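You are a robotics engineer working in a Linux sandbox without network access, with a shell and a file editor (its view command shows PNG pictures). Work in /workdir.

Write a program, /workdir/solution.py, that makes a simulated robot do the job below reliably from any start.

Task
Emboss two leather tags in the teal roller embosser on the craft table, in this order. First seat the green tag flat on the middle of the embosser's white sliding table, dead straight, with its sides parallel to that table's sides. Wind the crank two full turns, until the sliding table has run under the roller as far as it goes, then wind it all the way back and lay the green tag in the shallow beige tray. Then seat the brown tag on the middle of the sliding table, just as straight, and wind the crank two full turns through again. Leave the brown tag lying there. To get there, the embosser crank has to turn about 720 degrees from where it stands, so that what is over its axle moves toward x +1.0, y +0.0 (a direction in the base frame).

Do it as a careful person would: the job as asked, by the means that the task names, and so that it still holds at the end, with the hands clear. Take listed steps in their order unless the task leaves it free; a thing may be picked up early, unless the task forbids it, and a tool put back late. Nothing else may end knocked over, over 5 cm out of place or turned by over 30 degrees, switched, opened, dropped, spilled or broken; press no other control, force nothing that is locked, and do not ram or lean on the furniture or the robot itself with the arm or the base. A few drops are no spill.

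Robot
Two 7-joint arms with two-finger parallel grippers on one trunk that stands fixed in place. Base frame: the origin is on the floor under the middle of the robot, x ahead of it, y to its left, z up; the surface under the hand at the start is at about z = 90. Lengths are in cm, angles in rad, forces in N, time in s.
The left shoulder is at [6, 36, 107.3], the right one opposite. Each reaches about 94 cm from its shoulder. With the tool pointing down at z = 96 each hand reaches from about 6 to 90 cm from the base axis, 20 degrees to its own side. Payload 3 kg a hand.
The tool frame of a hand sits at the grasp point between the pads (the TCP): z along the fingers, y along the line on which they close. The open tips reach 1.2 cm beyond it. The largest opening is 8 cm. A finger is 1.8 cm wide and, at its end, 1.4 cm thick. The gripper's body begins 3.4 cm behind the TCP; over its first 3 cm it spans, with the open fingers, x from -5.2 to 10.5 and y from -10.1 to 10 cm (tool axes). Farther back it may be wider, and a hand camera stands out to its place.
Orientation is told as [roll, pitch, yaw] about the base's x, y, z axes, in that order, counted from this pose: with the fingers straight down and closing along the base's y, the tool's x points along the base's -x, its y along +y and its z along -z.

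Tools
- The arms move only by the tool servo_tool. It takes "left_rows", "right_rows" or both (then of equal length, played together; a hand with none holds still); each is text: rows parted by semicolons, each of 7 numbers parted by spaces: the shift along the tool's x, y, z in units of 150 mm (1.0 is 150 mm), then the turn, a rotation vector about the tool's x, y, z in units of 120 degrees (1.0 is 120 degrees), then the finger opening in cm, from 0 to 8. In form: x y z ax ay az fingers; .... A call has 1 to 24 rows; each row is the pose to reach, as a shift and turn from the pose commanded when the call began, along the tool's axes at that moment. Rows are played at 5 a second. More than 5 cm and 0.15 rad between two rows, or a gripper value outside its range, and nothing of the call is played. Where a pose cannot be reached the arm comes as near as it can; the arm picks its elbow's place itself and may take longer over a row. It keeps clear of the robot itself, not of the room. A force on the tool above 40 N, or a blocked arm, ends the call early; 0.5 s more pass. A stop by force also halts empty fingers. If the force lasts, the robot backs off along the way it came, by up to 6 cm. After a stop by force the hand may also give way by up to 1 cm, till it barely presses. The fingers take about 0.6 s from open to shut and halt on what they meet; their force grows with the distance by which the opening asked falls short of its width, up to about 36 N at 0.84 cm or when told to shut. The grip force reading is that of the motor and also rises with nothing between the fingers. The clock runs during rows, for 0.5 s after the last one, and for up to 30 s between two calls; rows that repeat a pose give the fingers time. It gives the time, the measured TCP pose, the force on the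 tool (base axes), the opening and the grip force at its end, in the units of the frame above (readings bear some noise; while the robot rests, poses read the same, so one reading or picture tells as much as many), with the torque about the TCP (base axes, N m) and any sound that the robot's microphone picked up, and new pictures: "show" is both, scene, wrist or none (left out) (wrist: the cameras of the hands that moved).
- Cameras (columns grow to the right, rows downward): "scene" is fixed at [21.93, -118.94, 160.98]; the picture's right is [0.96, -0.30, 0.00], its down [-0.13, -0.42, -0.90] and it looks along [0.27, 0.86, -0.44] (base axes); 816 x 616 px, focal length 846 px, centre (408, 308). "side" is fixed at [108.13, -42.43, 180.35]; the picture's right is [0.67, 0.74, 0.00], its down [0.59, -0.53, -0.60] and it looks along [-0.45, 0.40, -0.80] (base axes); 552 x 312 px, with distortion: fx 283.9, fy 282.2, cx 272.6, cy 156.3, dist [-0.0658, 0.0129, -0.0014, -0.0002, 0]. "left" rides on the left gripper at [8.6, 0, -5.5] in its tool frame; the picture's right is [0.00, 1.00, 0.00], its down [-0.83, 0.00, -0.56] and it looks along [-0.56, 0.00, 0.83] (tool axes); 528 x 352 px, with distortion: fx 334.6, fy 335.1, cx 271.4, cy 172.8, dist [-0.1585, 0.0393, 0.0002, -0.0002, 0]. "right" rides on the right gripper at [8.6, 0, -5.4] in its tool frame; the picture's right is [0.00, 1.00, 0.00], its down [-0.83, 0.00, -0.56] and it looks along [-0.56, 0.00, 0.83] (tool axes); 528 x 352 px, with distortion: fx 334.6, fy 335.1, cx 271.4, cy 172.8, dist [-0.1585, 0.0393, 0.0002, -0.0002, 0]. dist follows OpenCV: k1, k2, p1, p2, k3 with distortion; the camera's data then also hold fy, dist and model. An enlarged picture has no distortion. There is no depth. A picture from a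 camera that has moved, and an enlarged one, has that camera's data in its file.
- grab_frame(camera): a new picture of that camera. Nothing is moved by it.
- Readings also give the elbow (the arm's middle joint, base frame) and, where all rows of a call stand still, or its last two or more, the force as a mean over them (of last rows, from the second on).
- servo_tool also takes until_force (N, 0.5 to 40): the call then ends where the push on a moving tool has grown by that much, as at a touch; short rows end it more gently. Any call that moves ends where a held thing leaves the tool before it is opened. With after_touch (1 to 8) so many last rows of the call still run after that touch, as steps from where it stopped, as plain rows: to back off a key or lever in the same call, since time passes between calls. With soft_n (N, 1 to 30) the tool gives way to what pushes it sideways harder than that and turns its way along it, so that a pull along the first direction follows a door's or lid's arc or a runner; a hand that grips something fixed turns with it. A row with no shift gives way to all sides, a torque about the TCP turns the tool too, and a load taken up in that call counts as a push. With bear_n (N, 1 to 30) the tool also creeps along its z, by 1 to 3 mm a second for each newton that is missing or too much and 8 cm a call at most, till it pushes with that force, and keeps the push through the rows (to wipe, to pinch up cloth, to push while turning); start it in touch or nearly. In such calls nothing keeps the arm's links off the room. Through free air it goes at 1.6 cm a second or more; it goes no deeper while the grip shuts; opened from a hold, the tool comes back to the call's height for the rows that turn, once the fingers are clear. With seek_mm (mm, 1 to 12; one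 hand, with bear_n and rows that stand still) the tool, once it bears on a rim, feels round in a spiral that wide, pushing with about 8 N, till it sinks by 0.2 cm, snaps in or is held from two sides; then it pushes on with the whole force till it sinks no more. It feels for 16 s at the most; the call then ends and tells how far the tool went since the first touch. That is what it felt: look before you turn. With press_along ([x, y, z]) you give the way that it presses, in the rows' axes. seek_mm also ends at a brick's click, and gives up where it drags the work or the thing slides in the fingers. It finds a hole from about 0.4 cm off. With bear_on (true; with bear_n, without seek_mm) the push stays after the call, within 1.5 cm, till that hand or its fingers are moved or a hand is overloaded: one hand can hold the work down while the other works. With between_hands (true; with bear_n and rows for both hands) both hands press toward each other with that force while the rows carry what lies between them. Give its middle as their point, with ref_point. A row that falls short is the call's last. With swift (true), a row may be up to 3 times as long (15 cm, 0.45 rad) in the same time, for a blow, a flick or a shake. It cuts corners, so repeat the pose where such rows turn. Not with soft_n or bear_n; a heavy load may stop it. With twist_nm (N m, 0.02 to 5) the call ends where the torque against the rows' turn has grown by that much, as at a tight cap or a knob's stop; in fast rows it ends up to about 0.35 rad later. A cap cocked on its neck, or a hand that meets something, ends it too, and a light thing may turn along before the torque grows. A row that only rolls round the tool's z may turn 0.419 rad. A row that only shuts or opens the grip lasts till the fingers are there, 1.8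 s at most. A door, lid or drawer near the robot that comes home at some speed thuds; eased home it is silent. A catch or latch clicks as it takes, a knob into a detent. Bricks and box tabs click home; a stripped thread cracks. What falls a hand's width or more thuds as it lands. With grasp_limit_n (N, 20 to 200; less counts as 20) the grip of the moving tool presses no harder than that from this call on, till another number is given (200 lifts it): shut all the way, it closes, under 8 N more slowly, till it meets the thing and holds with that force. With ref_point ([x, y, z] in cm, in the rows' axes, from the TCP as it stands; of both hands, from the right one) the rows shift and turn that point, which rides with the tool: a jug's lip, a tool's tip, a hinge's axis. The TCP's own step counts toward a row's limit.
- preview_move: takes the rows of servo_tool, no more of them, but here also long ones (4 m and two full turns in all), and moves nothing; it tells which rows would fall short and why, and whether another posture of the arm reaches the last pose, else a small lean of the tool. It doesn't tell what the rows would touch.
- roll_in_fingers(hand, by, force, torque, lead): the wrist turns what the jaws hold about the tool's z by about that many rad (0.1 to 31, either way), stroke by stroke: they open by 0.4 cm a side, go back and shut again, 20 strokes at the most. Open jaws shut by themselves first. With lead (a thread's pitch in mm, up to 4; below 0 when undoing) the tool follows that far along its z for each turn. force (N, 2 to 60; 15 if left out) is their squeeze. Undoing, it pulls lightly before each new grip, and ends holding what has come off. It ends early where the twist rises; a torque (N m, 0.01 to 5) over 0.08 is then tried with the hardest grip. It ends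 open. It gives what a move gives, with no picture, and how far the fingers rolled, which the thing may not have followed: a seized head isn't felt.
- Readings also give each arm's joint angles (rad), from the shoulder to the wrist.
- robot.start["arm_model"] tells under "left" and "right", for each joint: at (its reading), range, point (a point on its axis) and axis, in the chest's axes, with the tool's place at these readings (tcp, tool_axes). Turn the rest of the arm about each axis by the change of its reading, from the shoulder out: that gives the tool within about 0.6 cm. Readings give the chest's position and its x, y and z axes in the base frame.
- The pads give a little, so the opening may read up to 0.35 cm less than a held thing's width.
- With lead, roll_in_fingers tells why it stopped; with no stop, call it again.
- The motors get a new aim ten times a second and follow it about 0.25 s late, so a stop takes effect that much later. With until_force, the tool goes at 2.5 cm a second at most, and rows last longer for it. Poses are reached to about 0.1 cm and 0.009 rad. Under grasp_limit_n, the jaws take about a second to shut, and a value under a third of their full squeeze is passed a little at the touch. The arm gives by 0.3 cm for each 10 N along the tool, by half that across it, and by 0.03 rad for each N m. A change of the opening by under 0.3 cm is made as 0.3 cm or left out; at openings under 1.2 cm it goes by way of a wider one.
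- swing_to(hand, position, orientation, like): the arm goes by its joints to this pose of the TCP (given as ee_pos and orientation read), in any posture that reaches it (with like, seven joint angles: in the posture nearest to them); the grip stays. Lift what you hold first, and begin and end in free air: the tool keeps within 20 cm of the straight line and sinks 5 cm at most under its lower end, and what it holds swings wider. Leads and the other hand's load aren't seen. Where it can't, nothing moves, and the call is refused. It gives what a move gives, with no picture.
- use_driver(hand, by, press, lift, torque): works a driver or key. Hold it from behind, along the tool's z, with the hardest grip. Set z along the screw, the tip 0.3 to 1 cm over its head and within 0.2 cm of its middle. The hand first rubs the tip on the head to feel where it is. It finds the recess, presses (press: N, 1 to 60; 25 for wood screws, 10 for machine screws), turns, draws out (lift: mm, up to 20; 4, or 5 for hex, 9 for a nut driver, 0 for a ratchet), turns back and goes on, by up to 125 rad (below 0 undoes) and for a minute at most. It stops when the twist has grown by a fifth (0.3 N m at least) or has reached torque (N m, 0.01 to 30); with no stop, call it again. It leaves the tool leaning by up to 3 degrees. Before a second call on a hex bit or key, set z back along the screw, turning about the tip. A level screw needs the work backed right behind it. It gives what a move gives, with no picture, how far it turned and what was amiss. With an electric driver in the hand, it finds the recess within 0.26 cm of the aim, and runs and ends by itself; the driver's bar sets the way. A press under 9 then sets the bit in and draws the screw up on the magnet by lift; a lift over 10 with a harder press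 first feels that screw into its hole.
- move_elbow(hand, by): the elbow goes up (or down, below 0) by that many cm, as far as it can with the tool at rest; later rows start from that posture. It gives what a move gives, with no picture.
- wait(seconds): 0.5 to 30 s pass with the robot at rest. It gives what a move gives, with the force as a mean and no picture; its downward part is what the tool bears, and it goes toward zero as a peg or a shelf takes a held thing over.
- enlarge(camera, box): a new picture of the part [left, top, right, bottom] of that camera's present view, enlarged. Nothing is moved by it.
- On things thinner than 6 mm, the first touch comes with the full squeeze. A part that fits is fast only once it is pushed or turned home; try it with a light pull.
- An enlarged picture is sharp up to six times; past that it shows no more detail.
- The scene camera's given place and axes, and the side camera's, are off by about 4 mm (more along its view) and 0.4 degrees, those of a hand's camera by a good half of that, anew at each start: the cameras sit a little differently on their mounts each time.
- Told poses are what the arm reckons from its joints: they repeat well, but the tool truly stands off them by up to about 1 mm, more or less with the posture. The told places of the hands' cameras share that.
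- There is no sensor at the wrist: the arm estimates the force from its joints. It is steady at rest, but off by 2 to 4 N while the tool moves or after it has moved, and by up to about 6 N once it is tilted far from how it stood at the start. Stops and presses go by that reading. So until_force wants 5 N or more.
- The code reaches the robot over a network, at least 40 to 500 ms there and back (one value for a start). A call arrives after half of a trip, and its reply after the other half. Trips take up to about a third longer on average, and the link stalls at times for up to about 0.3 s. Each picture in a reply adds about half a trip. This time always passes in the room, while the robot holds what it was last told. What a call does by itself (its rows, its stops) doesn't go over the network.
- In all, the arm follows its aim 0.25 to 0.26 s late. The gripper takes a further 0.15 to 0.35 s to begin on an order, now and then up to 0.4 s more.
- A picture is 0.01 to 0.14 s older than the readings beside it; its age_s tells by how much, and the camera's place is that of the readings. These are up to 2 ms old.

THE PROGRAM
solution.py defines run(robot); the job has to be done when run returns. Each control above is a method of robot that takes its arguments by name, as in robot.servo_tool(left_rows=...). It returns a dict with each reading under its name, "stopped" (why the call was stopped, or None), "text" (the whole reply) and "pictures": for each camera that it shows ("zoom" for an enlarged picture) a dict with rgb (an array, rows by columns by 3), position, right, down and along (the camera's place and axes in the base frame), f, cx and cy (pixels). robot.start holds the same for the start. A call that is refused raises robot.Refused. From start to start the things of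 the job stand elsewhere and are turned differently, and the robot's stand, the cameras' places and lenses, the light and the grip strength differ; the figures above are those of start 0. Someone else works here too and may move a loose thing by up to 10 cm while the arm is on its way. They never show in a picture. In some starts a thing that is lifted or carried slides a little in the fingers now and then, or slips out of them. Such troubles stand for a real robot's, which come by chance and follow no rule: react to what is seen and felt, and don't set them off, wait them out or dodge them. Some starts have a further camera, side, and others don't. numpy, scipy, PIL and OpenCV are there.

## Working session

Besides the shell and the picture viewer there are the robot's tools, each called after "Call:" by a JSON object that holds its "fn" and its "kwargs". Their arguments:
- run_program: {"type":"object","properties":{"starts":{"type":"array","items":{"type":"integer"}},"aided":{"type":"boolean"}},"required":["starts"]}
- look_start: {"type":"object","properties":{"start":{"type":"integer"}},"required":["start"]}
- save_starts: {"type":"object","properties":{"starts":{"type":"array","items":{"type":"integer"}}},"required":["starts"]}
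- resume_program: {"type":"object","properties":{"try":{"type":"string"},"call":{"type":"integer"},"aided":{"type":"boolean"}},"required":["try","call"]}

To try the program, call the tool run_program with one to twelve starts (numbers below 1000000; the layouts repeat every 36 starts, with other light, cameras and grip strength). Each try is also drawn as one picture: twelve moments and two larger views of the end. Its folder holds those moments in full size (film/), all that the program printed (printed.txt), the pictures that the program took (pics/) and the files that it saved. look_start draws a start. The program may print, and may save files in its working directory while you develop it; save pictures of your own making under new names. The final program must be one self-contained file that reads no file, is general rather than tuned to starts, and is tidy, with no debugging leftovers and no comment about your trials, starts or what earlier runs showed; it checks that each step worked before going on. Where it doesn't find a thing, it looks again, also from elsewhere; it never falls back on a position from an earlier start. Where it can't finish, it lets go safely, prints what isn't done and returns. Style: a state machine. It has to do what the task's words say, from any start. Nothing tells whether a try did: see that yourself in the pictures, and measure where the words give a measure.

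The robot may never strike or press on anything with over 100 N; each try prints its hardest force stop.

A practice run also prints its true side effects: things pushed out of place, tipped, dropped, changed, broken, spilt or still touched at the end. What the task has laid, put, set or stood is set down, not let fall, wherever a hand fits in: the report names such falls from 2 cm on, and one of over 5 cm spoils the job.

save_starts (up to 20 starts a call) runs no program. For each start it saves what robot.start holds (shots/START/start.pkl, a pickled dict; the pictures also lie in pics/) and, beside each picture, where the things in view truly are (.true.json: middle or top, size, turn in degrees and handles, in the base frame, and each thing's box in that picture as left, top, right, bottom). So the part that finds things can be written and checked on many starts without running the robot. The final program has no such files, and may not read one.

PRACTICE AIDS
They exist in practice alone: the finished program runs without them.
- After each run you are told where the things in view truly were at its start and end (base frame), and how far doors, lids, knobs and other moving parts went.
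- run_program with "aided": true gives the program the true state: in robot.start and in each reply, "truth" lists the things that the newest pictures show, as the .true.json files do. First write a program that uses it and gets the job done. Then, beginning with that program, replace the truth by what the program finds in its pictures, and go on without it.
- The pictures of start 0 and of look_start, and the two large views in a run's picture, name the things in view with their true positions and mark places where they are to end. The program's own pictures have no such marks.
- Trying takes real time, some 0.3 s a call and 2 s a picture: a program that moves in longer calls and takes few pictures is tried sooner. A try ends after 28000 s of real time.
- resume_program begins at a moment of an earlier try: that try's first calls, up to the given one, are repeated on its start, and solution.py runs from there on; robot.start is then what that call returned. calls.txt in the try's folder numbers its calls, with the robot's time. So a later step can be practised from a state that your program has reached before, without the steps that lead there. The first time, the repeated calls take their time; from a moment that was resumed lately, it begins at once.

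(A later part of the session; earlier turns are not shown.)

```bash
cd /workdir; cat src/10_geometry.py src/20_view.py src/30_find.py
```

```text
"""Emboss two leather tags in the roller embosser.

Lengths are in cm and angles in rad.  A hand pose is (x, y, z, roll, pitch, yaw), as the robot
tells it; the hand's own frame has z up the fingers, y along the jaws and the camera at -x.
The embosser's frame lies on the table under the roller: u along the feed, v to its left.
"""
import itertools
from collections import Counter, namedtuple

import cv2
import numpy as np
from scipy.spatial.transform import Rotation

# The things of the job
TABLE = 90.0
TAG = np.array([9.0, 6.0, 0.4])
BEVEL, LEAN = 0.03, 0.1
TRAY = np.array([26.0, 20.0, 4.0])
TRAY_SHEET, TRAY_FLOOR = 0.3, 0.4
BED, PLATE = 4.0, 5.0
PLATE_REAR, PLATE_FRONT, PLATE_SIDE = -17.4, 4.0, 7.5
SEAT = -11.5
TRAVEL, FULL_WIND = 16.0, 4 * np.pi
AXLE, CRANK_ARM, HANDLE_RADIUS = 11.0, 6.5, 1.1
HANDLE_ROOT, HANDLE_END = -13.2, -20.3

# The robot
TOOL_DOWN = np.diag([-1.0, 1.0, -1.0])
OPEN = 8.0
TIP, FINGER_HALF = 1.2, 0.9
LENS = np.array([-8.6, 0.0, 5.5])
UP = np.array([0.0, 0.0, 1.0])


# ---------------------------------------------------------------- geometry

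def wrap(angle, period=2 * np.pi):
    return (angle + period / 2) % period - period / 2


def unit(vectors):
    return vectors / np.maximum(np.linalg.norm(vectors, axis=-1, keepdims=True), 1e-9)


def heading(yaw):
    return np.array([np.cos(yaw), np.sin(yaw), 0.0])


def grid(*axes):
    return np.array(list(itertools.product(*axes)), float)


def span(low, high, step):
    return np.linspace(low, high, max(int(np.ceil(abs(high - low) / step)), 1) + 1)


def ramp(value, zero, one):
    return np.clip((value - zero) / (one - zero), 0, 1)


def hand_axes(poses):
    return Rotation.from_euler("xyz", np.asarray(poses)[..., 3:]).as_matrix()


def hand_frame(pose):
    return Frame(pose[:3], pose[5], pose[3], pose[4])


def raised(pose, by):
    return pose + np.array([0, 0, by, 0, 0, 0.0])


class Frame:
    """Where a thing stands: its origin and its axes in the base frame."""

    def __init__(self, origin, yaw, roll=0.0, pitch=0.0):
        self.origin = np.array(origin, float)
        self.yaw, self.roll, self.pitch = yaw, roll, pitch
        self.axes = Rotation.from_euler("xyz", [roll, pitch, yaw]).as_matrix()

    def world(self, points):
        return np.asarray(points, float) @ self.axes.T + self.origin

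    def local(self, points):
        return (np.asarray(points, float) - self.origin) @ self.axes

    def moved(self, dx=0.0, dy=0.0, dyaw=0.0, dz=0.0, droll=0.0, dpitch=0.0):
        return Frame(self.origin + [dx, dy, dz], self.yaw + dyaw, self.roll + droll, self.pitch + dpitch)

    @property
    def tilt(self):
        return float(np.arccos(min(self.axes[2, 2], 1.0)))

    def outer(self, frame):
        """A frame that is given within this one, in the base frame."""
        return frame_of(self.world(frame.origin), self.axes @ frame.axes)

    def inner(self, frame):
        """A frame that is given in the base frame, within this one."""
        return frame_of(self.local(frame.origin), self.axes.T @ frame.axes)


def frame_of(origin, axes):
    roll, pitch, yaw = Rotation.from_matrix(axes).as_euler("xyz")
    return Frame(origin, yaw, roll, pitch)


class Box:
    """A block in a frame, given by its ranges along the frame's three axes."""

    def __init__(self, frame, *ranges):
        self.frame = frame
        self.low, self.high = np.array(ranges, float).T

    def corners(self, margin=0.0):
        return self.frame.world(grid(*zip(self.low - margin, self.high + margin)))

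    def distance(self, points):
        """Signed distance of points from the block: below zero inside."""
        local = self.frame.local(points)
        beyond = np.maximum(self.low - local, local - self.high)
        return np.linalg.norm(np.maximum(beyond, 0), axis=-1) + np.minimum(beyond.max(-1), 0)

    def hides(self, eye, points):
        """Which points lie behind the block, as seen from the eye."""
        start = self.frame.local(eye)
        ray = self.frame.local(points) - start
        ray = np.where(np.abs(ray) < 1e-9, 1e-9, ray)
        one, two = (self.low - start) / ray, (self.high - start) / ray
        enter, leave = np.minimum(one, two).max(-1), np.maximum(one, two).min(-1)
        return (enter < leave) & (leave > 0) & (enter < 1)


# ---------------------------------------------------------------- pictures

class View:
    """One picture with its camera and the colour channels that the finders use."""

    def __init__(self, picture, blockers=(), shift=(0.0, 0.0, 0.0), tint=(1.0, 1.0, 1.0)):
        self.eye = np.array(picture["position"], float) + shift
        self.axes = np.array([picture[name] for name in ("right", "down", "along")], float)
        self.focal = np.array([picture["f"], picture.get("fy", picture["f"])])
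        self.centre = np.array([picture["cx"], picture["cy"]]) - 0.5
        self.dist = np.array(picture.get("dist", np.zeros(5)), float)
        self.blockers = list(blockers)
        rgb = (np.asarray(picture["rgb"]) / tint).astype(np.float32)
        self.size = np.array(rgb.shape[1::-1])
        self.red, self.green, self.blue = cv2.split(cv2.GaussianBlur(rgb, (0, 0), 0.7))
        self.light = (self.red + self.green + self.blue) / 3
        self.warm = np.log((self.red + 4) / (self.green + 4))
        self.cool = np.log((self.blue + 4) / (self.green + 4))

    def project(self, points):
        """Pixels of points, and which of them fall inside the picture."""
        seen = (np.asarray(points, float) - self.eye) @ self.axes.T
        x, y = np.moveaxis(seen[..., :2] / np.maximum(seen[..., 2:], 0.1), -1, 0)
        k1, k2, p1, p2, k3 = self.dist
        r2 = x * x + y * y
        gain = 1 + r2 * (k1 + r2 * (k2 + r2 * k3))
        bent = np.stack([x * gain + 2 * p1 * x * y + p2 * (r2 + 2 * x * x),
                         y * gain + 2 * p2 * x * y + p1 * (r2 + 2 * y * y)], -1)
        pixels = np.clip(bent * self.focal + self.centre, -1e4, 1e4)
        inside = (seen[..., 2] > 1) & (r2 < 2.5) & np.all((pixels >= 1) & (pixels <= self.size - 2), -1)
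        return pixels, inside

    def visible(self, points, boxes=()):
        shown = self.project(points)[1]
        for box in [*self.blockers, *boxes]:
            shown[shown] = ~box.hides(self.eye, points[shown])
        return shown

    def on_plane(self, pixels, z):
        """Where the rays through pixels meet the level plane at height z."""
        matrix = np.array([[self.focal[0], 0, self.centre[0]], [0, self.focal[1], self.centre[1]], [0, 0, 1]])
        flat = cv2.undistortPoints(np.asarray(pixels, float).reshape(-1, 1, 2), matrix, self.dist)[:, 0]
        rays = np.c_[flat, np.ones(len(flat))] @ self.axes
        return self.eye + rays * ((z - self.eye[2]) / np.minimum(rays[:, 2:], -1e-3))


def sample(channel, pixels):
    return cv2.remap(channel, pixels.astype(np.float32), None, cv2.INTER_LINEAR, borderMode=cv2.BORDER_REPLICATE)


# An outline: points on a thing's edges, the edges' directions, and the way from dark to bright.
Outline = namedtuple("Outline", "points along bright")
Fit = namedtuple("Fit", "change support scatter count")


def outline(segments, step):
    parts = []
    for start, end, bright in segments:
        start, end = np.array(start, float), np.array(end, float)
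        length = np.linalg.norm(end - start)
        points = start + span(0, 1, step / length)[:, None] * (end - start)
        parts.append([points, *(np.tile(row, (len(points), 1)) for row in ((end - start) / length, bright))])
    return Outline(*(np.vstack(column).astype(float) for column in zip(*parts)))


def edge_normals(view, frame, edges):
    """Pixels of an outline's points, and the picture directions across it from dark to bright."""
    pixels, ahead, bright = (view.project(frame.world(edges.points + 0.05 * step))[0]
                             for step in (0, edges.along, edges.bright))
    normals = unit(ahead - pixels)[:, ::-1] * [1, -1]
    return pixels, normals * np.where(np.sum(normals * (bright - pixels), 1) < 0, -1, 1)[:, None]


def trace_edges(channel, pixels, normals, reach):
    """The steepest rise of the channel across each edge point: its pixel and its steepness."""
    offsets = np.arange(-reach - 1, reach + 1.01, 0.5)
    profile = sample(channel, pixels[:, None] + normals[:, None] * offsets[:, None])
    slope, offsets = profile[:, 2:] - profile[:, :-2], offsets[1:-1]
    peak = np.argmax((slope * np.exp(-0.5 * (offsets / reach) ** 2))[:, 1:-1], 1) + 1
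    before, top, after = (slope[np.arange(len(peak)), peak + k] for k in (-1, 0, 1))
    fine = np.clip(0.5 * (after - before) / np.maximum(2 * top - before - after, 1e-6), -1, 1)
    return pixels + normals * (offsets[peak] + 0.5 * fine)[:, None], top


def fit_edges(view, channel, edges, place, unknowns, reaches, boxes=()):
    """Fits an outline to a picture.  place(change) gives the outline's frame.

    The fit tells the change, the share of the visible outline that lies on an edge of the
    picture, the scatter about it in pixels and the number of visible points."""
    change = np.zeros(unknowns)
    for reach in reaches:
        frame = place(change)
        shown = view.visible(frame.world(edges.points), boxes)
        if shown.sum() < 12:
            return Fit(change, 0.0, np.inf, int(shown.sum()))
        part = Outline(*(column[shown] for column in edges))
        pixels, normals = edge_normals(view, frame, part)
        targets, steepness = trace_edges(channel, pixels, normals, reach)

        def misses(trial):
            return np.sum((view.project(place(trial).world(part.points))[0] - targets) * normals, 1)

        miss = misses(change)
        slopes = np.stack([(misses(change + 1e-4 * axis) - miss) / 1e-4 for axis in np.eye(unknowns)], 1)
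        trust = np.clip((steepness - 1.5) / 4, 0, 1)
        step = np.zeros(unknowns)
        for scale in (reach, reach / 2, reach / 4, reach / 4):
            weights = trust / (1 + ((miss + slopes @ step) / scale) ** 2)
            normal = slopes.T @ (slopes * weights[:, None])
            step = -np.linalg.solve(normal + 5 * np.eye(unknowns), slopes.T @ (weights * miss))
        change = change + step
    miss = misses(change)
    allowed = np.maximum(1.3, 0.07 * view.focal[0] / np.linalg.norm(frame.world(part.points) - view.eye, axis=1))
    good = (np.abs(miss) < allowed) & (trust > 0.4)
    return Fit(change, float(good.mean()), float(np.sqrt(np.mean(np.minimum(miss ** 2, 4)))), len(miss))


# ---------------------------------------------------------------- the things as blocks

def embosser_blocks(frame, travel=0.0):
    return [Box(frame, (-19.7, 17), (-8.5, 8.5), (0, BED)),
            Box(frame, (PLATE_REAR + travel, PLATE_FRONT + travel), (-PLATE_SIDE, PLATE_SIDE), (BED, PLATE)),
            *embosser_bridge(frame), *bolt_plates(frame, (-13.2, 11), 8.5)]


def embosser_bridge(frame):
    return [Box(frame, (-4, 4), (8, 11), (0, 15.2)), Box(frame, (-4, 4), (-11, -8), (0, 15.2)),
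            Box(frame, (-2.7, 2.7), (-9.5, 9.5), (PLATE + 0.4, 16.6))]


def handle_place(angle):
    return np.stack([CRANK_ARM * np.sin(angle), np.zeros_like(angle), AXLE + CRANK_ARM * np.cos(angle)], -1)


def crank_blocks(frame, angle):
    """The crank's arm and its handle."""
    crank = Frame(frame.world([0, 0, AXLE]), frame.yaw, pitch=angle)
    thick = (-HANDLE_RADIUS, HANDLE_RADIUS)
    return [Box(crank, (-1.5, 1.5), (HANDLE_ROOT - 0.25, -11), (-1.5, CRANK_ARM + 1.3)),
            Box(crank, thick, (HANDLE_END, HANDLE_ROOT), CRANK_ARM + np.array(thick))]


def press_blocks(frame):
    return [Box(frame, (-19.6, 14.3), (-10.6, 10.6), (0, 3)), Box(frame, (7, 13.5), (-3.5, 3.5), (0, 29.3)),
            Box(frame, (-9, 13.5), (-3.5, 3.5), (21.5, 29.3)), Box(frame, (-9.7, -2.3), (-3.7, 3.7), (0, 34)),
            Box(frame, (-10.5, 5), (-14.5, -2.5), (23, 49)), *bolt_plates(frame, (-13.5, 8), 10.6)]


def bolt_plates(frame, places, beyond):
    return [Box(frame, (u - 1.2, u + 1.2), sorted(side * np.array([beyond, beyond + 2.2])), (0, 0.6))
            for u in places for side in (1, -1)]


def tray_block(frame):
    return Box(frame, (-TRAY[0] / 2, TRAY[0] / 2), (-TRAY[1] / 2, TRAY[1] / 2), (0, TRAY[2]))


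def tray_walls(frame):
    x, y = TRAY[:2] / 2
    return [wall for side in (1, -1) for wall in (
        Box(frame, sorted(side * np.array([x - TRAY_SHEET, x])), (-y, y), (0, TRAY[2])),
        Box(frame, (-x, x), sorted(side * np.array([y - TRAY_SHEET, y])), (0, TRAY[2])))]


def tag_block(frame):
    return Box(frame, (-TAG[0] / 2, TAG[0] / 2), (-TAG[1] / 2, TAG[1] / 2), (0, TAG[2]))


def finger_blocks(frame, gap):
    return [Box(frame, (-1.2, 1.2), sorted([side * (gap / 2 - 0.1), side * (gap / 2 + wide)]), heights)
            for side in (1, -1) for wide, heights in ((1.6, (-1.1, 0.6)), (3.0, (0.4, 5.0)))]


# ---------------------------------------------------------------- finding things

def is_teal(view):
    return ramp(view.warm, -0.06, -0.16) * ramp(view.green, 45, 70) * ramp(view.cool, -0.3, -0.2)


def is_white(view):
    return ramp(np.abs(view.warm), 0.15, 0.09) * ramp(view.cool, -0.12, -0.06) * ramp(view.light, 90, 130)


def is_red(view):
    return ramp(view.warm, 0.5, 0.62) * ramp(view.cool, -0.4, -0.25)


def is_beige(view):
    return (ramp(view.warm, -0.08, -0.02) * ramp(view.warm, 0.32, 0.24)
            * ramp(view.cool, -0.02, -0.07) * ramp(view.cool, -0.6, -0.45) * ramp(view.light, 40, 70))


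def is_green(view):
    return ramp(view.warm, -0.05, -0.13) * ramp(view.cool, 0.15, 0.06) * ramp(view.light, 165, 140)


def is_brown(view):
    return ramp(view.warm, 0.2, 0.28) * ramp(view.warm, 0.68, 0.58) * ramp(view.warm + view.cool, -0.15, -0.05)


TAG_COLOURS = {"green": is_green, "brown": is_brown}

# A thing's looks from above, in layers: colour, height, weight and patches (u from, to, v from, to).
EMBOSSER_LOOKS = [(is_teal, BED, 1.0, [(5, 16.5, -8, 8), (-19.5, -17.7, -8, 8)]),
                  (is_teal, 10.0, 0.7, [(-3.5, 3.5, 8.3, 10.7), (-3.5, 3.5, -10.7, -8.3)]),
                  (is_teal, 0.0, -0.5, [(-19, -6, 11, 14), (-19, -6, -14, -11), (-25, -22, -8, 8), (19, 22, -8, 8)]),
                  (is_white, PLATE, 1.0, [(-17, -4, -7.2, 7.2)]),
                  (is_white, 16.0, 0.3, [(-2.3, 2.3, -9, 9)])]
PRESS_LOOKS = [(is_red, 3.0, 1.0, [(-19.5, 13.5, 5.5, 10.5), (-19.5, 13.5, -10.5, -5.5), (-19.5, -12, -6, 6)]),
               (is_red, 12.0, 0.4, [(7.5, 13, -3, 3)]),
               (is_red, 26.0, 0.6, [(-8.5, 13, -3, 3)]),
               (is_red, 0.0, -1.0, [(-20, 14, 13, 16), (-20, 14, -16, -13), (-25, -22, -11, 11), (16, 19, -11, 11)])]


def plan_grid(centre, radius, step, height):
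    ticks = np.arange(-round(radius / step), round(radius / step) + 1) * step
    x, y = np.meshgrid(centre[0] + ticks, centre[1] + ticks)
    return np.dstack([x, y, np.full_like(x, TABLE + height)])


def patch_kernel(patches, yaw, step):
    local = Frame((0, 0, 0), yaw).local(plan_grid((0, 0), np.abs(patches).max() * 1.3 + step, step, 0))
    u, v = local[..., 0], local[..., 1]
    kernel = sum(ramp(np.minimum(np.minimum(u - a, b - u), np.minimum(v - c, d - v)), -step / 2, step / 2)
                 for a, b, c, d in patches)
    return (kernel / kernel.sum()).astype(np.float32)


def best_place(score_at, places, yaws):
    """The frame that scores highest, and its score; score_at(yaw) scores all places of a grid."""
    best = (-np.inf, None)
    for yaw in yaws:
        scores = score_at(yaw)
        index = np.unravel_index(np.argmax(scores), scores.shape)
        if scores[index] > best[0]:
            best = (float(scores[index]), Frame([*places[index][:2], TABLE], yaw))
    return best[1], best[0]


def match_looks(views, looks, centre, radius, step, yaws, boxes=()):
    """Where a thing's coloured layers agree best with all the views, and how well (1: one view in full)."""
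    maps = []
    for colour, height, weight, patches in looks:
        places = plan_grid(centre, radius, step, height)
        votes = sum((sample(colour(view), view.project(places)[0]) - 0.3) * view.visible(places, boxes)
                    for view in views)
        maps.append((weight * votes.astype(np.float32), patches))
    full = sum(0.7 * weight if weight > 0 else -0.3 * weight for _, _, weight, _ in looks)
    return best_place(lambda yaw: sum(cv2.filter2D(votes, -1, patch_kernel(patches, yaw, step),
                                                   borderType=cv2.BORDER_CONSTANT)
                                      for votes, patches in maps) / full, places, yaws)


def find_embosser(views):
    frame, _ = match_looks(views, EMBOSSER_LOOKS, (55, 0), 115, 2.0, np.radians(np.arange(-180, 180, 7.5)))
    frame, score = match_looks(views, EMBOSSER_LOOKS, frame.origin, 34, 0.7,
                               frame.yaw + np.radians(np.arange(-9, 10, 1.5)))
    return frame if score >= 0.7 else None


def find_press(views, embosser):
    """The red press, which is bolted to the table facing the same way as the embosser; or None."""
    frame, score = match_looks(views, PRESS_LOOKS, embosser.origin, 72, 0.8, [embosser.yaw])
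    return frame if score >= 0.4 else None


def pad_outline():
    """The black pads of the open fingers, as the hand's camera sees them."""
    tip, back, half, outer = -0.87, 0.52, 0.97, OPEN / 2 + 0.887
    return outline([segment for s in (1, -1) for segment in (
        ((-half, s * (outer - 0.55), tip), (-half, s * (outer - 0.1), tip), (0, 0, -1)),
        ((-half, s * outer, back - 0.15), (-half, s * outer, tip + 0.15), (0, s, 0)),
        ((0.1 - half, s * outer, back), (half - 0.1, s * outer, back), (0, s, 0)),
        ((half, s * (outer - 0.55), back), (half, s * (outer - 0.1), back), (1, 0, 0)))], 0.08)


def camera_offset(view, pose):
    """How far a hand's camera sits off its told place (hand frame), from where it sees the open pads."""
    edges, frame = pad_outline(), hand_frame(pose)
    normals = 2.5 * edge_normals(view, frame, edges)[1][::2]
    shifts = grid(*[span(-0.9, 0.9, 0.12)] * 3)
    pixels = view.project(frame.world(edges.points[::2] - shifts[:, None]))[0]
    light = np.log(view.light + 10)
    contrast = np.clip(sample(light, pixels + normals) - sample(light, pixels - normals), -0.4, 0.4)
    rough = shifts[contrast.mean(1).argmax()]
    fit = fit_edges(view, view.light, edges, lambda change: hand_frame([*frame.world(-rough - change), *pose[3:]]),
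                    3, (3, 2, 2))
    return rough + fit.change if fit.support > 0.6 else None


def camera_tint(view, pose):
    """A hand camera's colour cast as red, green and blue gains, from how it shows the open grey fingers."""
    flanks = grid([-1.0], np.r_[span(4.5, 5.2, 0.1), span(-4.5, -5.2, 0.1)], span(0.9, 1.5, 0.1))
    pixels = view.project(hand_frame(pose).world(flanks))[0][None]
    return np.exp([np.median(sample(view.warm, pixels)), 0, np.median(sample(view.cool, pixels))])
```

```bash
cd /workdir; cat src/35_find2.py src/37_fit.py src/40_arm.py src/50_hand.py
```

```text
def match_tray(views, boxes, centre, radius, step, yaws):
    """Where the tray's rim agrees best with the edges between beige and beige, and how well."""
    places = plan_grid(centre, radius, step, TRAY[2])
    slopes, cover, floor = [], 0, 0
    for view in views:
        pixels, shown = view.project(places)[0], view.visible(places, boxes)
        beige = sample(is_beige(view), pixels)
        light = cv2.GaussianBlur(np.log(sample(view.light, pixels) + 10), (0, 0), 0.7)
        use = cv2.erode((shown & (beige > 0.4)).astype(np.float32), np.ones((5, 5)))
        slopes.append(np.dstack(np.gradient(light, step)[::-1]) * use[..., None])
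        cover = cover + shown
        floor = floor + shown * (1 - beige + ramp(np.linalg.norm(slopes[-1], axis=2), 0.05, 0.2))
    share = 1 / np.sqrt(np.maximum(cover, 1))
    x, y = TRAY[:2] / 2 - TRAY_SHEET / 2

    def mean_over(values, patch, yaw):
        return cv2.filter2D((values * share).astype(np.float32), -1, patch_kernel([patch], yaw, step),
                            borderType=cv2.BORDER_CONSTANT)

    def score_at(yaw):
        parts = [(np.abs(slope @ heading(yaw)[:2]), np.abs(slope @ heading(yaw + np.pi / 2)[:2])) for slope in slopes]
        ends = sum(ramp(one - two, 0.02, 0.2) for one, two in parts)
        sides = sum(ramp(two - one, 0.02, 0.2) for one, two in parts)
        rims = np.array([mean_over(ends, (s * x - 0.25, s * x + 0.25, 1 - y, y - 1), yaw) for s in (1, -1)]
                        + [mean_over(sides, (1 - x, x - 1, s * y - 0.25, s * y + 0.25), yaw) for s in (1, -1)])
        return np.mean(np.sqrt(np.maximum(rims, 0)), 0) ** 2 - 0.5 * mean_over(floor, (4 - x, x - 4, 4 - y, y - 4), yaw)

    return best_place(score_at, places, yaws)


def find_tray(views, boxes, centre, radius):
    frame, _ = match_tray(views, boxes, centre, radius, 0.4, np.radians(np.arange(0, 180, 3)))
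    frame, score = match_tray(views, boxes, frame.origin, 19, 0.2, frame.yaw + np.radians(np.arange(-4, 4.1, 1)))
    return frame, score


def find_clutter(view, centre, boxes):
    """Points of the table round a centre where the view shows something other than bare wood."""
    places = plan_grid(centre, 36, 0.5, 0.5)
    shown = cv2.erode(view.visible(places, boxes).astype(np.uint8), np.ones((5, 5))) > 0
    warm, cool = (sample(channel, view.project(places)[0])[shown] for channel in (view.warm, view.cool))
    return places[shown][np.hypot(warm - np.median(warm), cool - np.median(cool)) > 0.13]


def silhouette(box, eye, bright, step):
    """The long edges that bound a block as seen from the eye; bright is 1 where its surroundings are brighter."""
    eye, limits, segments = box.frame.local(eye), np.array([box.low, box.high]), []
    for along, across in ((0, 1), (1, 0)):
        for side, level in itertools.product((0, 1), repeat=2):
            outward = np.zeros(3)
            outward[[across, 2]] = 2 * side - 1, 2 * level - 1
            ends = np.zeros((2, 3))
            ends[:, along] = limits[:, along] + [0.5, -0.5]
            ends[:, across], ends[:, 2] = limits[side, across], limits[level, 2]
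            facing = (eye - ends[0]) * outward > 0
            if facing[across] != facing[2]:
                segments.append((*(ends - level * BEVEL * outward), bright * outward))
    return outline(segments, step)


def fit_plate(view, rough, boxes=()):
    """The embosser's frame from the edges of its white table, which has to stand at its rear stop."""
    plate = Box(rough, (PLATE_REAR, -4), (-PLATE_SIDE, PLATE_SIDE), (BED, PLATE))
    edges = silhouette(plate, view.eye, -1, 0.2)
    edges = Outline(*(column[edges.points[:, 0] < -4.2] for column in edges))
    if rough.local(view.eye)[0] > PLATE_REAR:
        edges.points[edges.points[:, 0] < PLATE_REAR + 0.1, 2] += 0.3
    fit = fit_edges(view, 300 * np.minimum(view.warm, 0.05), edges, lambda change: rough.moved(*change), 3,
                    (14, 8, 4, 3, 3), [*embosser_bridge(rough), *boxes])
    return rough.moved(*fit.change), fit


def fit_press(view, rough):
    """The press's frame from the edges of its red base."""
    base, *above = press_blocks(rough)
    fit = fit_edges(view, 150 * np.clip(view.warm, 0.25, 0.7), silhouette(base, view.eye, -1, 0.4),
                    lambda change: rough.moved(*change), 2, (20, 10, 5, 3), above)
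    return rough.moved(*fit.change), fit


def fit_tag(view, rough, unknowns, reaches, boxes=()):
    """A tag's frame from its outline: lying flat (3 unknowns), at any height (4) or in any attitude (6)."""
    frame = rough
    for stage in (reaches, (2, 2)):
        start = frame
        fit = fit_edges(view, view.light, silhouette(tag_block(start), view.eye, 1, 0.15),
                        lambda change: start.moved(*change), unknowns, stage, boxes)
        frame = start.moved(*fit.change)
    return frame, fit


def fit_lying_tag(view, rough, boxes):
    """A tag's frame, flat at the rough frame's level or resting on something else; None if neither fits."""
    frame, fit = fit_tag(view, rough, 3, (10, 5, 3), boxes)
    print("   tag", rough.origin[2], np.round(fit[1:], 2), end="")  #DEV
    least = max(fit.support + 0.1, 0.7)
    leaning = [rough.moved(dyaw=turn, dz=1.5, droll=roll) for turn, roll in grid((0, np.pi / 2), (0, 0.7, -0.7))]
    for start in [frame, *leaning] if fit.support < 0.9 else ():
        free, other = fit_tag(view, start, 6, (20, 15, 10, 5, 3))
        if other.support > least and other.count > 70 and -0.7 < tag_block(free).corners()[:, 2].min() - TABLE < 6:
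            frame, fit, least = free, other, other.support + 0.02
            print(" free", np.round(fit[1:], 2), frame.origin.round(1), np.degrees([frame.roll, frame.pitch]).round(), end="")  #DEV
    if frame.tilt < LEAN and abs(frame.origin[2] - rough.origin[2]) < 0.7:
        frame = Frame([*frame.origin[:2], rough.origin[2]], frame.yaw)
    return frame if fit.support > 0.7 and fit.count > 70 else None


def fit_held_tag(view, expected):
    """The frame of a tag in the fingers, which may have slid or swung in them; or None.
    Its far end shows against the roller's pattern and is left out."""
    far_end = Box(expected, (3, 9), (-5, 5), (-1, 1))
    for unknowns, least in ((4, 0.7), (6, 0.6)):
        frame, fit = fit_tag(view, expected, unknowns, (30, 15, 8, 4), [far_end])
        print("   in hand", np.round(fit[1:], 2), expected.local(frame.origin).round(2), np.degrees([frame.roll, frame.pitch, frame.yaw - expected.yaw]).round(2), end="")  #DEV
        if fit.support > least:
            return frame
    return None


def match_tag(view, colour, level, boxes, centre, radius, step):
    x, y = TAG[:2] / 2
    looks = [(TAG_COLOURS[colour], level + TAG[2], 1.0, [(0.2 - x, x - 0.2, 0.2 - y, y - 0.2)]),
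             (TAG_COLOURS[colour], level + TAG[2], -1.0,
              [patch for s in (1, -1) for patch in ((*sorted([s * (x + 0.4), s * (x + 1.6)]), -y - 1, y + 1),
                                                    (-x, x, *sorted([s * (y + 0.4), s * (y + 1.6)])))])]
    frame, score = match_looks([view], looks, centre, radius, step, np.radians(np.arange(0, 180, 5)), boxes)
    return frame.moved(dz=level), score


def plate_travel(view, embosser):
    """How far the white table has run, from where it covers the teal bed."""
    places = grid(span(-19, 16.5, 0.25), (-6.5, -5.5, -4.5), [PLATE])
    points = embosser.world(places)
    shown = view.visible(points, embosser_bridge(embosser))
    bare = sample(is_teal(view), view.project(points)[0][None])[0]
    travels = span(0, TRAVEL, 0.1)[:, None]
    covered = (places[:, 0] > PLATE_REAR + travels) & (places[:, 0] < PLATE_FRONT + travels)
    errors = np.sum(np.abs(1 - covered - bare) * shown, 1)
    return float(travels[errors < errors.min() + 1].mean())


# ---------------------------------------------------------------- the arm's reach and its room

SIDES = {"left": 1, "right": -1}
SHOULDER = np.array([6.0, 36.0, 107.3])
UPPER_ARM, FOREARM, FOREARM_SLANT = 32.66, 39.28, 0.212
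NECK, WRIST_OFFSET = 20.7, 8.8
LONGEST, SHORTEST, APART = 70.3, 22.5, 24.0
TWIST = (-3.5, 1.98)

# A hand's way through the air: its poses from corner to corner, and the room that it has at each.
Way = namedtuple("Way", "cost fault corners poses free")


def dot(a, b):
    return np.sum(a * b, -1, keepdims=True)


def shoulder_of(side):
    return SHOULDER * [1, side, 1]


def azimuth(side, places):
    offset = np.asarray(places)[..., :2] - shoulder_of(side)[:2]
    return np.arctan2(offset[..., 1], offset[..., 0])


def within_twist(side, poses):
    """The same poses with the yaw that the last joint can reach without passing its stop."""
    poses = np.array(poses, float)
    middle = azimuth(side, poses) + side * np.mean(TWIST)
    poses[..., 5] = middle + wrap(poses[..., 5] - middle)
    return poses


def arm_shape(side, poses):
    """Wrist, forearm direction and elbow of the arm with its elbow up, and the reach to spare in cm."""
    axes, shoulder = hand_axes(poses), shoulder_of(side)
    up = axes[..., 2]
    neck = poses[..., :3] + NECK * up
    forearm = unit((neck - shoulder) * [1, 1, 0])
    for _ in range(3):
        out = unit(forearm - dot(forearm, up) * up)
        wrist = neck - WRIST_OFFSET * out
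        length = np.linalg.norm(wrist - shoulder, axis=-1, keepdims=True)
        chord = (wrist - shoulder) / length
        over = unit(UP - chord[..., 2:] * chord)
        bend = np.arccos(np.clip((FOREARM ** 2 + length ** 2 - UPPER_ARM ** 2) / (2 * FOREARM * length), -1, 1))
        forearm = np.cos(bend + FOREARM_SLANT) * chord - np.sin(bend + FOREARM_SLANT) * over
    elbow = wrist - FOREARM * (np.cos(bend) * chord - np.sin(bend) * over)
    twist = np.arctan2(dot(np.cross(out, axes[..., 0]), up), dot(out, axes[..., 0]))[..., 0]
    nominal = poses[..., 5] - azimuth(side, poses)
    twist = side * (nominal + wrap(twist - nominal))
    flex = np.arccos(np.clip(-dot(forearm, up)[..., 0], -1, 1))
    apart = np.linalg.norm((wrist - shoulder_of(-side))[..., :2], axis=-1)
    spare = np.min([LONGEST - length[..., 0], length[..., 0] - SHORTEST, apart - APART, 20 * (flex - 0.3),
                    20 * (twist - TWIST[0]), 20 * (TWIST[1] - twist)], 0)
    return wrist, forearm, elbow, spare


def spare_reach(side, poses):
    return arm_shape(side, np.asarray(poses, float))[3]


def within_reach(point):
    """Whether a point of the table is near enough for the fingertips of either hand."""
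    return min(np.linalg.norm((point - shoulder_of(side))[:2]) for side in (1, -1)) < 95


def packed(radius, *ranges):
    """Balls (x, y, z, radius) that fill a block."""
    return grid(*(span(low + radius, high - radius, 1.4 * radius) if high - low > 2 * radius else [(low + high) / 2]
                  for low, high in ranges), [radius])


HAND_BODY = np.vstack([packed(1.2, (-10.5, 5.2), (-10.1, 10.1), (3.4, 5.8)),
                       packed(2.6, (-10.5, 5.2), (-10.1, 10.1), (5.4, 10.6)),
                       [[0, -6, 13.2, 3.0], [0, 6, 13.2, 3.0]],
                       [[0, 0, 12.5, 4.6], [0, 0, 16.5, 4.6], [0, 0, NECK, 5.0]]])


def hand_balls(gap):
    fingers = [[0, side * (gap / 2 + out), z, radius] for side in (1, -1)
               for out, z, radius in ((0.7, -0.35, 0.85), (0.9, 0.7, 0.95), (1.7, 2.0, 1.15))]
    return np.vstack([fingers, HAND_BODY])


def arm_balls(side, poses, balls):
    """Centres of the hand's balls and the arm's at each pose, and their radii."""
    wrist, forearm, elbow, _ = arm_shape(side, poses)
    inward = side * unit(np.cross(wrist - shoulder_of(side), UP))
    links = [(wrist, 5.2), (wrist + 4 * inward, 5.2), (wrist + 8 * inward, 4.8), (elbow, 8.0)]
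    links += [(wrist - back * forearm + aside * inward, 5.6) for back, aside in ((8, 7), (16, 4), (24, 0), (32, 0))]
    centres = np.einsum("nij,bj->nbi", hand_axes(poses), balls[:, :3]) + poses[:, None, :3]
    return (np.concatenate([centres, np.stack([centre for centre, _ in links], 1)], 1),
            np.r_[balls[:, 3], [radius for _, radius in links]])


def room(side, poses, balls, boxes):
    """The least distance of the hand and arm from the blocks, at each pose."""
    centres, radii = arm_balls(side, np.atleast_2d(poses), balls)
    return np.min([(box.distance(centres) - radii).min(1) for box in boxes], 0)


def parking_poses(side):
    """Poses in which an arm waits high over the table, the handiest first."""
    return [np.r_[(shoulder_of(side) + radius * heading(side * outward))[:2], TABLE + 38, 0, 0, side * outward]
            for outward, radius in grid((0.3, 0.6, 0.0, 0.9), (40, 33))]


def parked_block(side, pose):
    """The room that a parked arm takes, from its elbow to its hand."""
    reach = np.linalg.norm((pose[:3] - shoulder_of(side))[:2])
    return Box(hand_frame(pose), (-reach - 15, 6), (-11, 11), (-TIP, 35))


def stretch(start, end):
    """The size of a move: its length, or its turn counted at 25 cm a radian."""
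    move = np.asarray(end) - start
    return np.maximum(np.linalg.norm(move[..., :3], axis=-1), 25 * np.linalg.norm(move[..., 3:], axis=-1))


def line(start, end, step):
    """The poses after start up to end, at most step apart."""
    return start + span(0, 1, step / max(stretch(start, end), 1e-6))[1:, None] * (end - start)


def pulled_in(side, pose, height, by):
    via = pose - by * np.r_[heading(azimuth(side, pose)), 0, 0, 0]
    via[2] = max(pose[2], height)
    return via


def route(side, start, goal, balls, boxes, comfort, laden=False):
    """Rows that take a hand to the goal clear of the blocks, and low if it is laden; or None."""
    ends = np.array([start, goal])
    lowest, straight = ends[:, 2].min(), np.linspace(start[:2], goal[:2], 30)
    least_room = min(0.6, room(side, ends, balls, boxes).min() - 0.1)
    least_reach = min(0.0, spare_reach(side, ends).min()) - 0.3

    def tried(corners):
        legs = (line(a, b, 1.5) for a, b in zip(corners, corners[1:]) if stretch(a, b) > 1e-3)
        poses = np.vstack([start, *legs, goal])
        free = room(side, poses, balls, boxes)
        fault = np.sum(np.maximum(least_room - free, 0) + np.maximum(least_reach - spare_reach(side, poses), 0))
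        steps = np.linalg.norm(np.diff(poses, axis=0, prepend=[start]) * [1, 1, 1, 12, 12, 12], axis=1)
        astray = np.linalg.norm(poses[:, None, :2] - straight, axis=2).min(1)
        toll = 1 + 3 * np.maximum(comfort - free, 0) ** 2
        if laden:
            beside = np.min([box.distance(poses[:, :3] * [1, 1, 0] + (TABLE + 15) * UP) for box in boxes], 0)
            toll += 0.25 * (poses[:, 2] - lowest) + (astray / 14) ** 2 + 2 * np.maximum(8.5 - beside, 0)
        return Way(steps @ toll + 100 * fault + 50 * (fault > 0), fault, corners, poses, free)

    best = tried(np.linspace(start, goal, 6))
    for height in lowest + np.array([2.5, 5, 8, 12, 17, 23, 30, 40]):
        for first, second in ((0, 0), (0, 10), (10, 0), (10, 10), (22, 22)):
            over = np.linspace(pulled_in(side, start, height, first), pulled_in(side, goal, height, second), 4)
            corners = np.vstack([start, over, goal])
            if np.linalg.norm(np.diff(corners[:, :3], axis=0), axis=1).sum() < best.cost:
                best = min(best, tried(corners), key=lambda way: way.cost)
    dice = np.random.default_rng(0)
    for attempt in range(1500):
        if not best.fault and attempt >= 400 * laden:
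            break
        corners, (first, last) = best.corners.copy(), sorted(dice.integers(1, 5, 2))
        corners[first:last + 1] += dice.choice([1, 3, 7]) * dice.normal(size=6) * [1, 1, 1, 0, 0.012, 0.03]
        corners[:, 2] = np.maximum(corners[:, 2], lowest)
        best = min(best, tried(corners), key=lambda way: way.cost)
    return None if best.fault else paced(best.poses, best.free)


def paced(poses, free):
    """Rows along a path that start and stop gently, and slow down at its corners and near things."""
    steps = np.diff(poses, axis=0)
    along = np.r_[0, np.cumsum(np.maximum(stretch(0, steps), 1e-6))]
    pace = np.clip(0.6 * free, 0.6, 3.0)
    pace[1:-1][dot(unit(steps[:-1]), unit(steps[1:]))[:, 0] < 0.8] = 0.6
    pace[[0, -1]] = 0.6
    marks = [0.0]
    while marks[-1] < along[-1]:
        marks.append(min(marks[-1] + np.sqrt(pace ** 2 + 1.2 * np.abs(along - marks[-1])).min(), along[-1]))
    return np.stack([np.interp(marks[1:], along, column) for column in poses.T], 1)


# ---------------------------------------------------------------- a hand

class Stuck(Exception):
    """A step could not be carried out as planned."""


class Slipped(Stuck):
    """The thing that a hand carried has left its fingers."""


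def in_calls(rows):
    """Splits rows into parts that fit into one call each."""
    return np.array_split(rows, -(-len(rows) // 24))


class Hand:
    """One arm: moves through poses and takes pictures.  held is a gripped tag's frame within the hand's."""

    def __init__(self, robot, name):
        self.robot, self.name, self.side = robot, name, SIDES[name]
        self.reading = robot.start
        self.asked_gap = OPEN
        self.camera_offset, self.tint = np.zeros(3), np.ones(3)
        self.held = None

    @property
    def pose(self):
        place, orientation = self.reading[f"{self.name}_ee_pos"], self.reading[f"{self.name}_orientation"]
        return within_twist(self.side, [*place, *orientation])

    @property
    def gap(self):
        return self.reading[f"{self.name}_finger_gap"]

    @property
    def spans_tag(self):
        return abs(self.gap - TAG[1]) < 0.5

    @property
    def laden(self):
        return self.held is not None

    @property
    def balls(self):
        edge = self.held.world(footprint(TAG, 0.2)) if self.laden else np.zeros((0, 3))
        return np.vstack([hand_balls(self.gap), np.c_[edge, np.full(len(edge), 0.2)]])

    def play(self, poses, **limits):
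        here = self.pose
        axes = hand_axes(here) @ TOOL_DOWN
        shifts = (poses[:, :3] - here[:3]) @ axes / 15
        turns = Rotation.from_matrix(axes.T @ hand_axes(poses) @ TOOL_DOWN).as_rotvec() / np.radians(120)
        rows = "; ".join(" ".join(f"{value:.5f}" for value in (*shift, *turn, self.asked_gap))
                         for shift, turn in zip(shifts, turns))
        self.reading = self.robot.servo_tool(**{f"{self.name}_rows": rows}, **limits)
        if self.laden and ("left the tool" in (self.reading["stopped"] or "") or not self.spans_tag):
            raise Slipped("the tag is no longer in the fingers")

    def follow(self, poses, gap=None, **limits):
        """Goes through the poses.  False if the move was stopped; where it falls short, it backs off."""
        self.asked_gap = self.asked_gap if gap is None else gap
        for part in in_calls(poses):
            way = within_twist(self.side, [self.pose, *part])
            self.play(part, **limits)
            if self.reading["stopped"]:
                return False
            if "bear_n" not in limits and stretch(self.pose, way[-1]) > 1.5:
                back = way[np.argmin(stretch(self.pose, way))::-1][:8]
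                for rows in in_calls(np.vstack([line(self.pose, back[0], 1.0), back])):
                    self.play(rows)
                raise Stuck(f"the {self.name} hand fell short of its pose")
        return True

    def move(self, pose, step, gap=None, **limits):
        """Goes straight to a pose near by.  False if the move was stopped."""
        return self.follow(line(self.pose, within_twist(self.side, pose), step), gap, **limits)

    def grip(self, gap, **limits):
        self.follow(np.tile(self.pose, (4, 1)), gap, **limits)

    def view(self, picture=None):
        if picture is None:
            picture = self.robot.grab_frame(camera=self.name)["pictures"][self.name]
        frame = hand_frame(self.pose)
        return View(picture, finger_blocks(frame, self.gap), frame.axes @ self.camera_offset, self.tint)

    def calibrate(self, picture):
        offset = camera_offset(View(picture), self.pose)
        if offset is not None:
            self.camera_offset = offset
        self.tint = camera_tint(View(picture), self.pose)
```

```bash
cd /workdir; cat src/70_bench.py
```

```text
# ---------------------------------------------------------------- the bench: what is known, looking and travelling

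class Bench:
    """What the robot knows about the things on the table, and the moves that every step needs."""

    def __init__(self, robot):
        self.robot = robot
        self.hands = {side: Hand(robot, name) for name, side in SIDES.items()}
        self.parked = {}
        self.table = self.embosser = self.press = self.tray = None
        self.tags = {}
        self.false_leads = []
        self.crank = 0.0
        self.clutter = np.zeros((0, 3))

    # What stands where

    @property
    def seat(self):
        return Frame(self.embosser.world([SEAT, 0, PLATE]), self.embosser.yaw)

    def machines(self):
        blocks = press_blocks(self.press) if self.press else []
        if self.embosser:
            blocks += embosser_blocks(self.embosser, TRAVEL * self.crank / FULL_WIND)
        return blocks

    def blocks(self, but=()):
        """All that the arms have to keep clear of, leaving out the named things."""
        blocks = [Box(Frame((0, 0, TABLE), 0), (-200, 200), (-200, 200), (-5, 0)), *self.machines()]
        if self.embosser and "crank" not in but:
            blocks += crank_blocks(self.embosser, self.crank)
        if self.tray and "tray" not in but:
            blocks += tray_walls(self.tray)
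        return blocks + [tag_block(tag) for colour, tag in self.tags.items() if colour not in but]

    def note_table(self):
        """Notes where the table is sure to be: among the things that stand on it, and close round the machines."""
        machines = self.machines() + embosser_blocks(self.embosser, TRAVEL)
        points = [block.corners(7.0) for block in machines]
        points += [block.corners() for block in (tray_block(self.tray), *map(tag_block, self.tags.values()))]
        local = self.embosser.local(np.vstack(points))
        self.table = Box(self.embosser, *zip(local.min(0), local.max(0)))

    def on_table(self, point, margin=2.5):
        place = self.table.frame.local(point)
        return np.all(np.minimum(place - self.table.low, self.table.high - place)[:2] > margin)

    def in_tray(self, point, margin=0.0):
        return self.tray is not None and np.all(np.abs(self.tray.local(point)[:2]) < TRAY[:2] / 2 - margin)

    def on_plate(self, point):
        return np.all(np.abs(self.seat.local(point)[:2]) < [6.0, PLATE_SIDE])

    def flat_under(self, frame):
        """The frame of a tag that lies flat on whatever is under the given one."""
        level = PLATE if self.on_plate(frame.origin) else TRAY_FLOOR * self.in_tray(frame.origin)
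        return Frame([*frame.origin[:2], TABLE + level], frame.yaw)

    def move_tray(self, frame):
        """Notes that the tray has gone to another place, with what lies in it."""
        for colour, tag in self.tags.items():
            if self.in_tray(tag.origin):
                self.tags[colour] = frame.outer(self.tray.inner(tag))
        self.tray = frame

    # Moving

    def travel(self, hand, goal, gap=None, but=(), comfort=3.0):
        """Takes a hand to a pose through free air, with the other hand out of the way."""
        if not (self.park(self.hands[-hand.side], goal) and self.go(hand, goal, gap, but, comfort)):
            raise Stuck(f"no clear way for the {hand.name} hand")

    def go(self, hand, goal, gap=None, but=(), comfort=3.0):
        """Moves a hand to a pose round all that is known.  False if no way is found."""
        balls = np.vstack([hand.balls, hand_balls(hand.gap if gap is None else gap)[:6]])
        other = [parked_block(side, pose) for side, pose in self.parked.items() if side != hand.side]
        rows = route(hand.side, hand.pose, within_twist(hand.side, goal), balls, self.blocks(but) + other, comfort,
                     hand.laden)
        if rows is None:
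            return False
        self.parked.pop(hand.side, None)
        if not hand.follow(rows, gap):
            raise Stuck(f"the {hand.name} hand was stopped on its way")
        return True

    def park(self, hand, others_goal=None):
        """Parks a hand where it leaves room for the other one at its goal.  False if it cannot."""
        def crowding(pose):
            if others_goal is None:
                return 0.0
            block = parked_block(hand.side, pose)
            return max(8 - room(-hand.side, within_twist(-hand.side, others_goal), hand_balls(OPEN), [block])[0], 0)

        if hand.side in self.parked and crowding(self.parked[hand.side]) < 2:
            return True
        for pose in sorted(parking_poses(hand.side), key=crowding):
            if crowding(pose) < 6 and room(hand.side, pose, hand.balls, self.blocks())[0] > 5 and self.go(hand, pose):
                self.parked[hand.side] = pose
                return True
        return False

    # Looking

    def room_views(self):
        names = [name for name in self.robot.start["pictures"] if name not in SIDES]
        return [View(self.robot.grab_frame(camera=name)["pictures"][name]) for name in names]

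    def hidden_share(self, eye, target):
        """How much of the ground round a target the machines would hide from the eye."""
        points = target + grid((-4, 0, 4), (-4, 0, 4), [TAG[2]])
        return np.mean(np.any([box.hides(eye, points) for box in self.machines()], 0))

    def look_at(self, target, distance, yaws=None, sides=(1, -1)):
        """Brings a hand's camera to bear on a point; gives the hand and what it sees."""
        options = []
        for side in sides:
            hand = self.hands[side]
            facing = azimuth(side, target) + np.array([0, -0.6, 0.6]) if yaws is None else yaws
            looks = grid((distance, 0.8 * distance), (0.3, 0.15, 0, -0.2, -0.4), facing)
            poses = within_twist(side, look_poses(target, looks))
            cost = (pose_cost(side, poses, OPEN, self.blocks(), 0) + 10 * (1 - looks[:, 0] / distance)
                    + 4 * (0.3 - looks[:, 1]) + 0.03 * stretch(hand.pose, poses)
                    + 3 * np.maximum(4 - room(side, poses, hand_balls(OPEN), self.blocks()), 0)
                    + [20 * self.hidden_share(hand_frame(pose).world(LENS), target) for pose in poses])
            options += [(value, side, pose) for value, pose in zip(cost, poses) if np.isfinite(value)]
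        for _, side, pose in sorted(options, key=lambda option: option[0])[:12]:
            hand = self.hands[side]
            if self.park(self.hands[-side], pose) and self.go(hand, pose, OPEN):
                return hand, hand.view()
        raise Stuck("no pose to look from")

    def see_plate(self, view, boxes=()):
        rough, _ = match_looks([view], EMBOSSER_LOOKS, self.embosser.origin, 28, 0.35,
                               self.embosser.yaw + np.radians(np.arange(-12, 13, 1.5)))
        fits = [fit_plate(view, start, boxes) for start in (self.embosser, rough)]
        frame, fit = min(fits, key=lambda pair: pair[1].scatter)
        print("   plate", np.round(fit[1:], 2), end="")  #DEV
        if fit.support < 0.7 or fit.count < 120:
            return False
        self.embosser = frame
        return True

    def see_tray(self, views, centre, radius):
        frame, score = find_tray(views, self.machines(), centre, radius)
        print("   tray score %.2f" % score, end="")  #DEV
        if score < 0.3:
            return False
        if self.tray:
            frame = Frame(frame.origin, self.tray.yaw + wrap(frame.yaw - self.tray.yaw, np.pi))
        self.tray = frame
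        return True

    def look_at_tray(self, sides=(1, -1)):
        """Measures the tray from above, and looks for it all around if it has gone."""
        for _ in range(2):
            aim = self.tray.origin
            _, view = self.look_at(aim, 44, sides=sides)
            if self.see_tray([view], aim, 30) and np.linalg.norm(self.tray.origin - aim) < 6:
                self.note_clutter(view)
                return view
            self.see_tray([view, *self.room_views()], aim, 45)
        raise Stuck("the tray is not to be seen")

    def note_clutter(self, view):
        known = [*self.blocks(), tray_block(self.tray)]
        self.clutter = np.vstack([self.clutter, find_clutter(view, self.tray.origin, known)])

    def tag_matches(self, views, colour, centre, radius, step, but=()):
        """Where a tag's colour shows in each view, on the table or on the white table; the best first."""
        matches = []
        for view, level in itertools.product(views, (0, PLATE)):
            hiding = [*higher_than(self.machines(), TABLE + level), *but]
            rough, score = match_tag(view, colour, level, hiding, centre, radius, step)
            if score > 0.35 and within_reach(rough.origin) and (self.on_plate(rough.origin) or not level):
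                matches.append((score, self.flat_under(rough)))
        return sorted(matches, key=lambda match: -match[0])

    def spot_tag(self, views, colour, centre, radius, but=()):
        """Notes roughly where a tag shows in the views."""
        for score, rough in self.tag_matches(views, colour, centre, radius, 0.5, but):
            if score > 0.48:
                self.tags[colour] = rough
                return True
        return False

    def see_tag(self, view, colour, centre, radius):
        """Measures a tag by its outline."""
        for _, rough in self.tag_matches([view], colour, centre, radius, 0.25):
            frame = fit_lying_tag(view, rough, higher_than(self.machines(), rough.origin[2]))
            if frame:
                self.tags[colour] = frame
                return True
        return False
```

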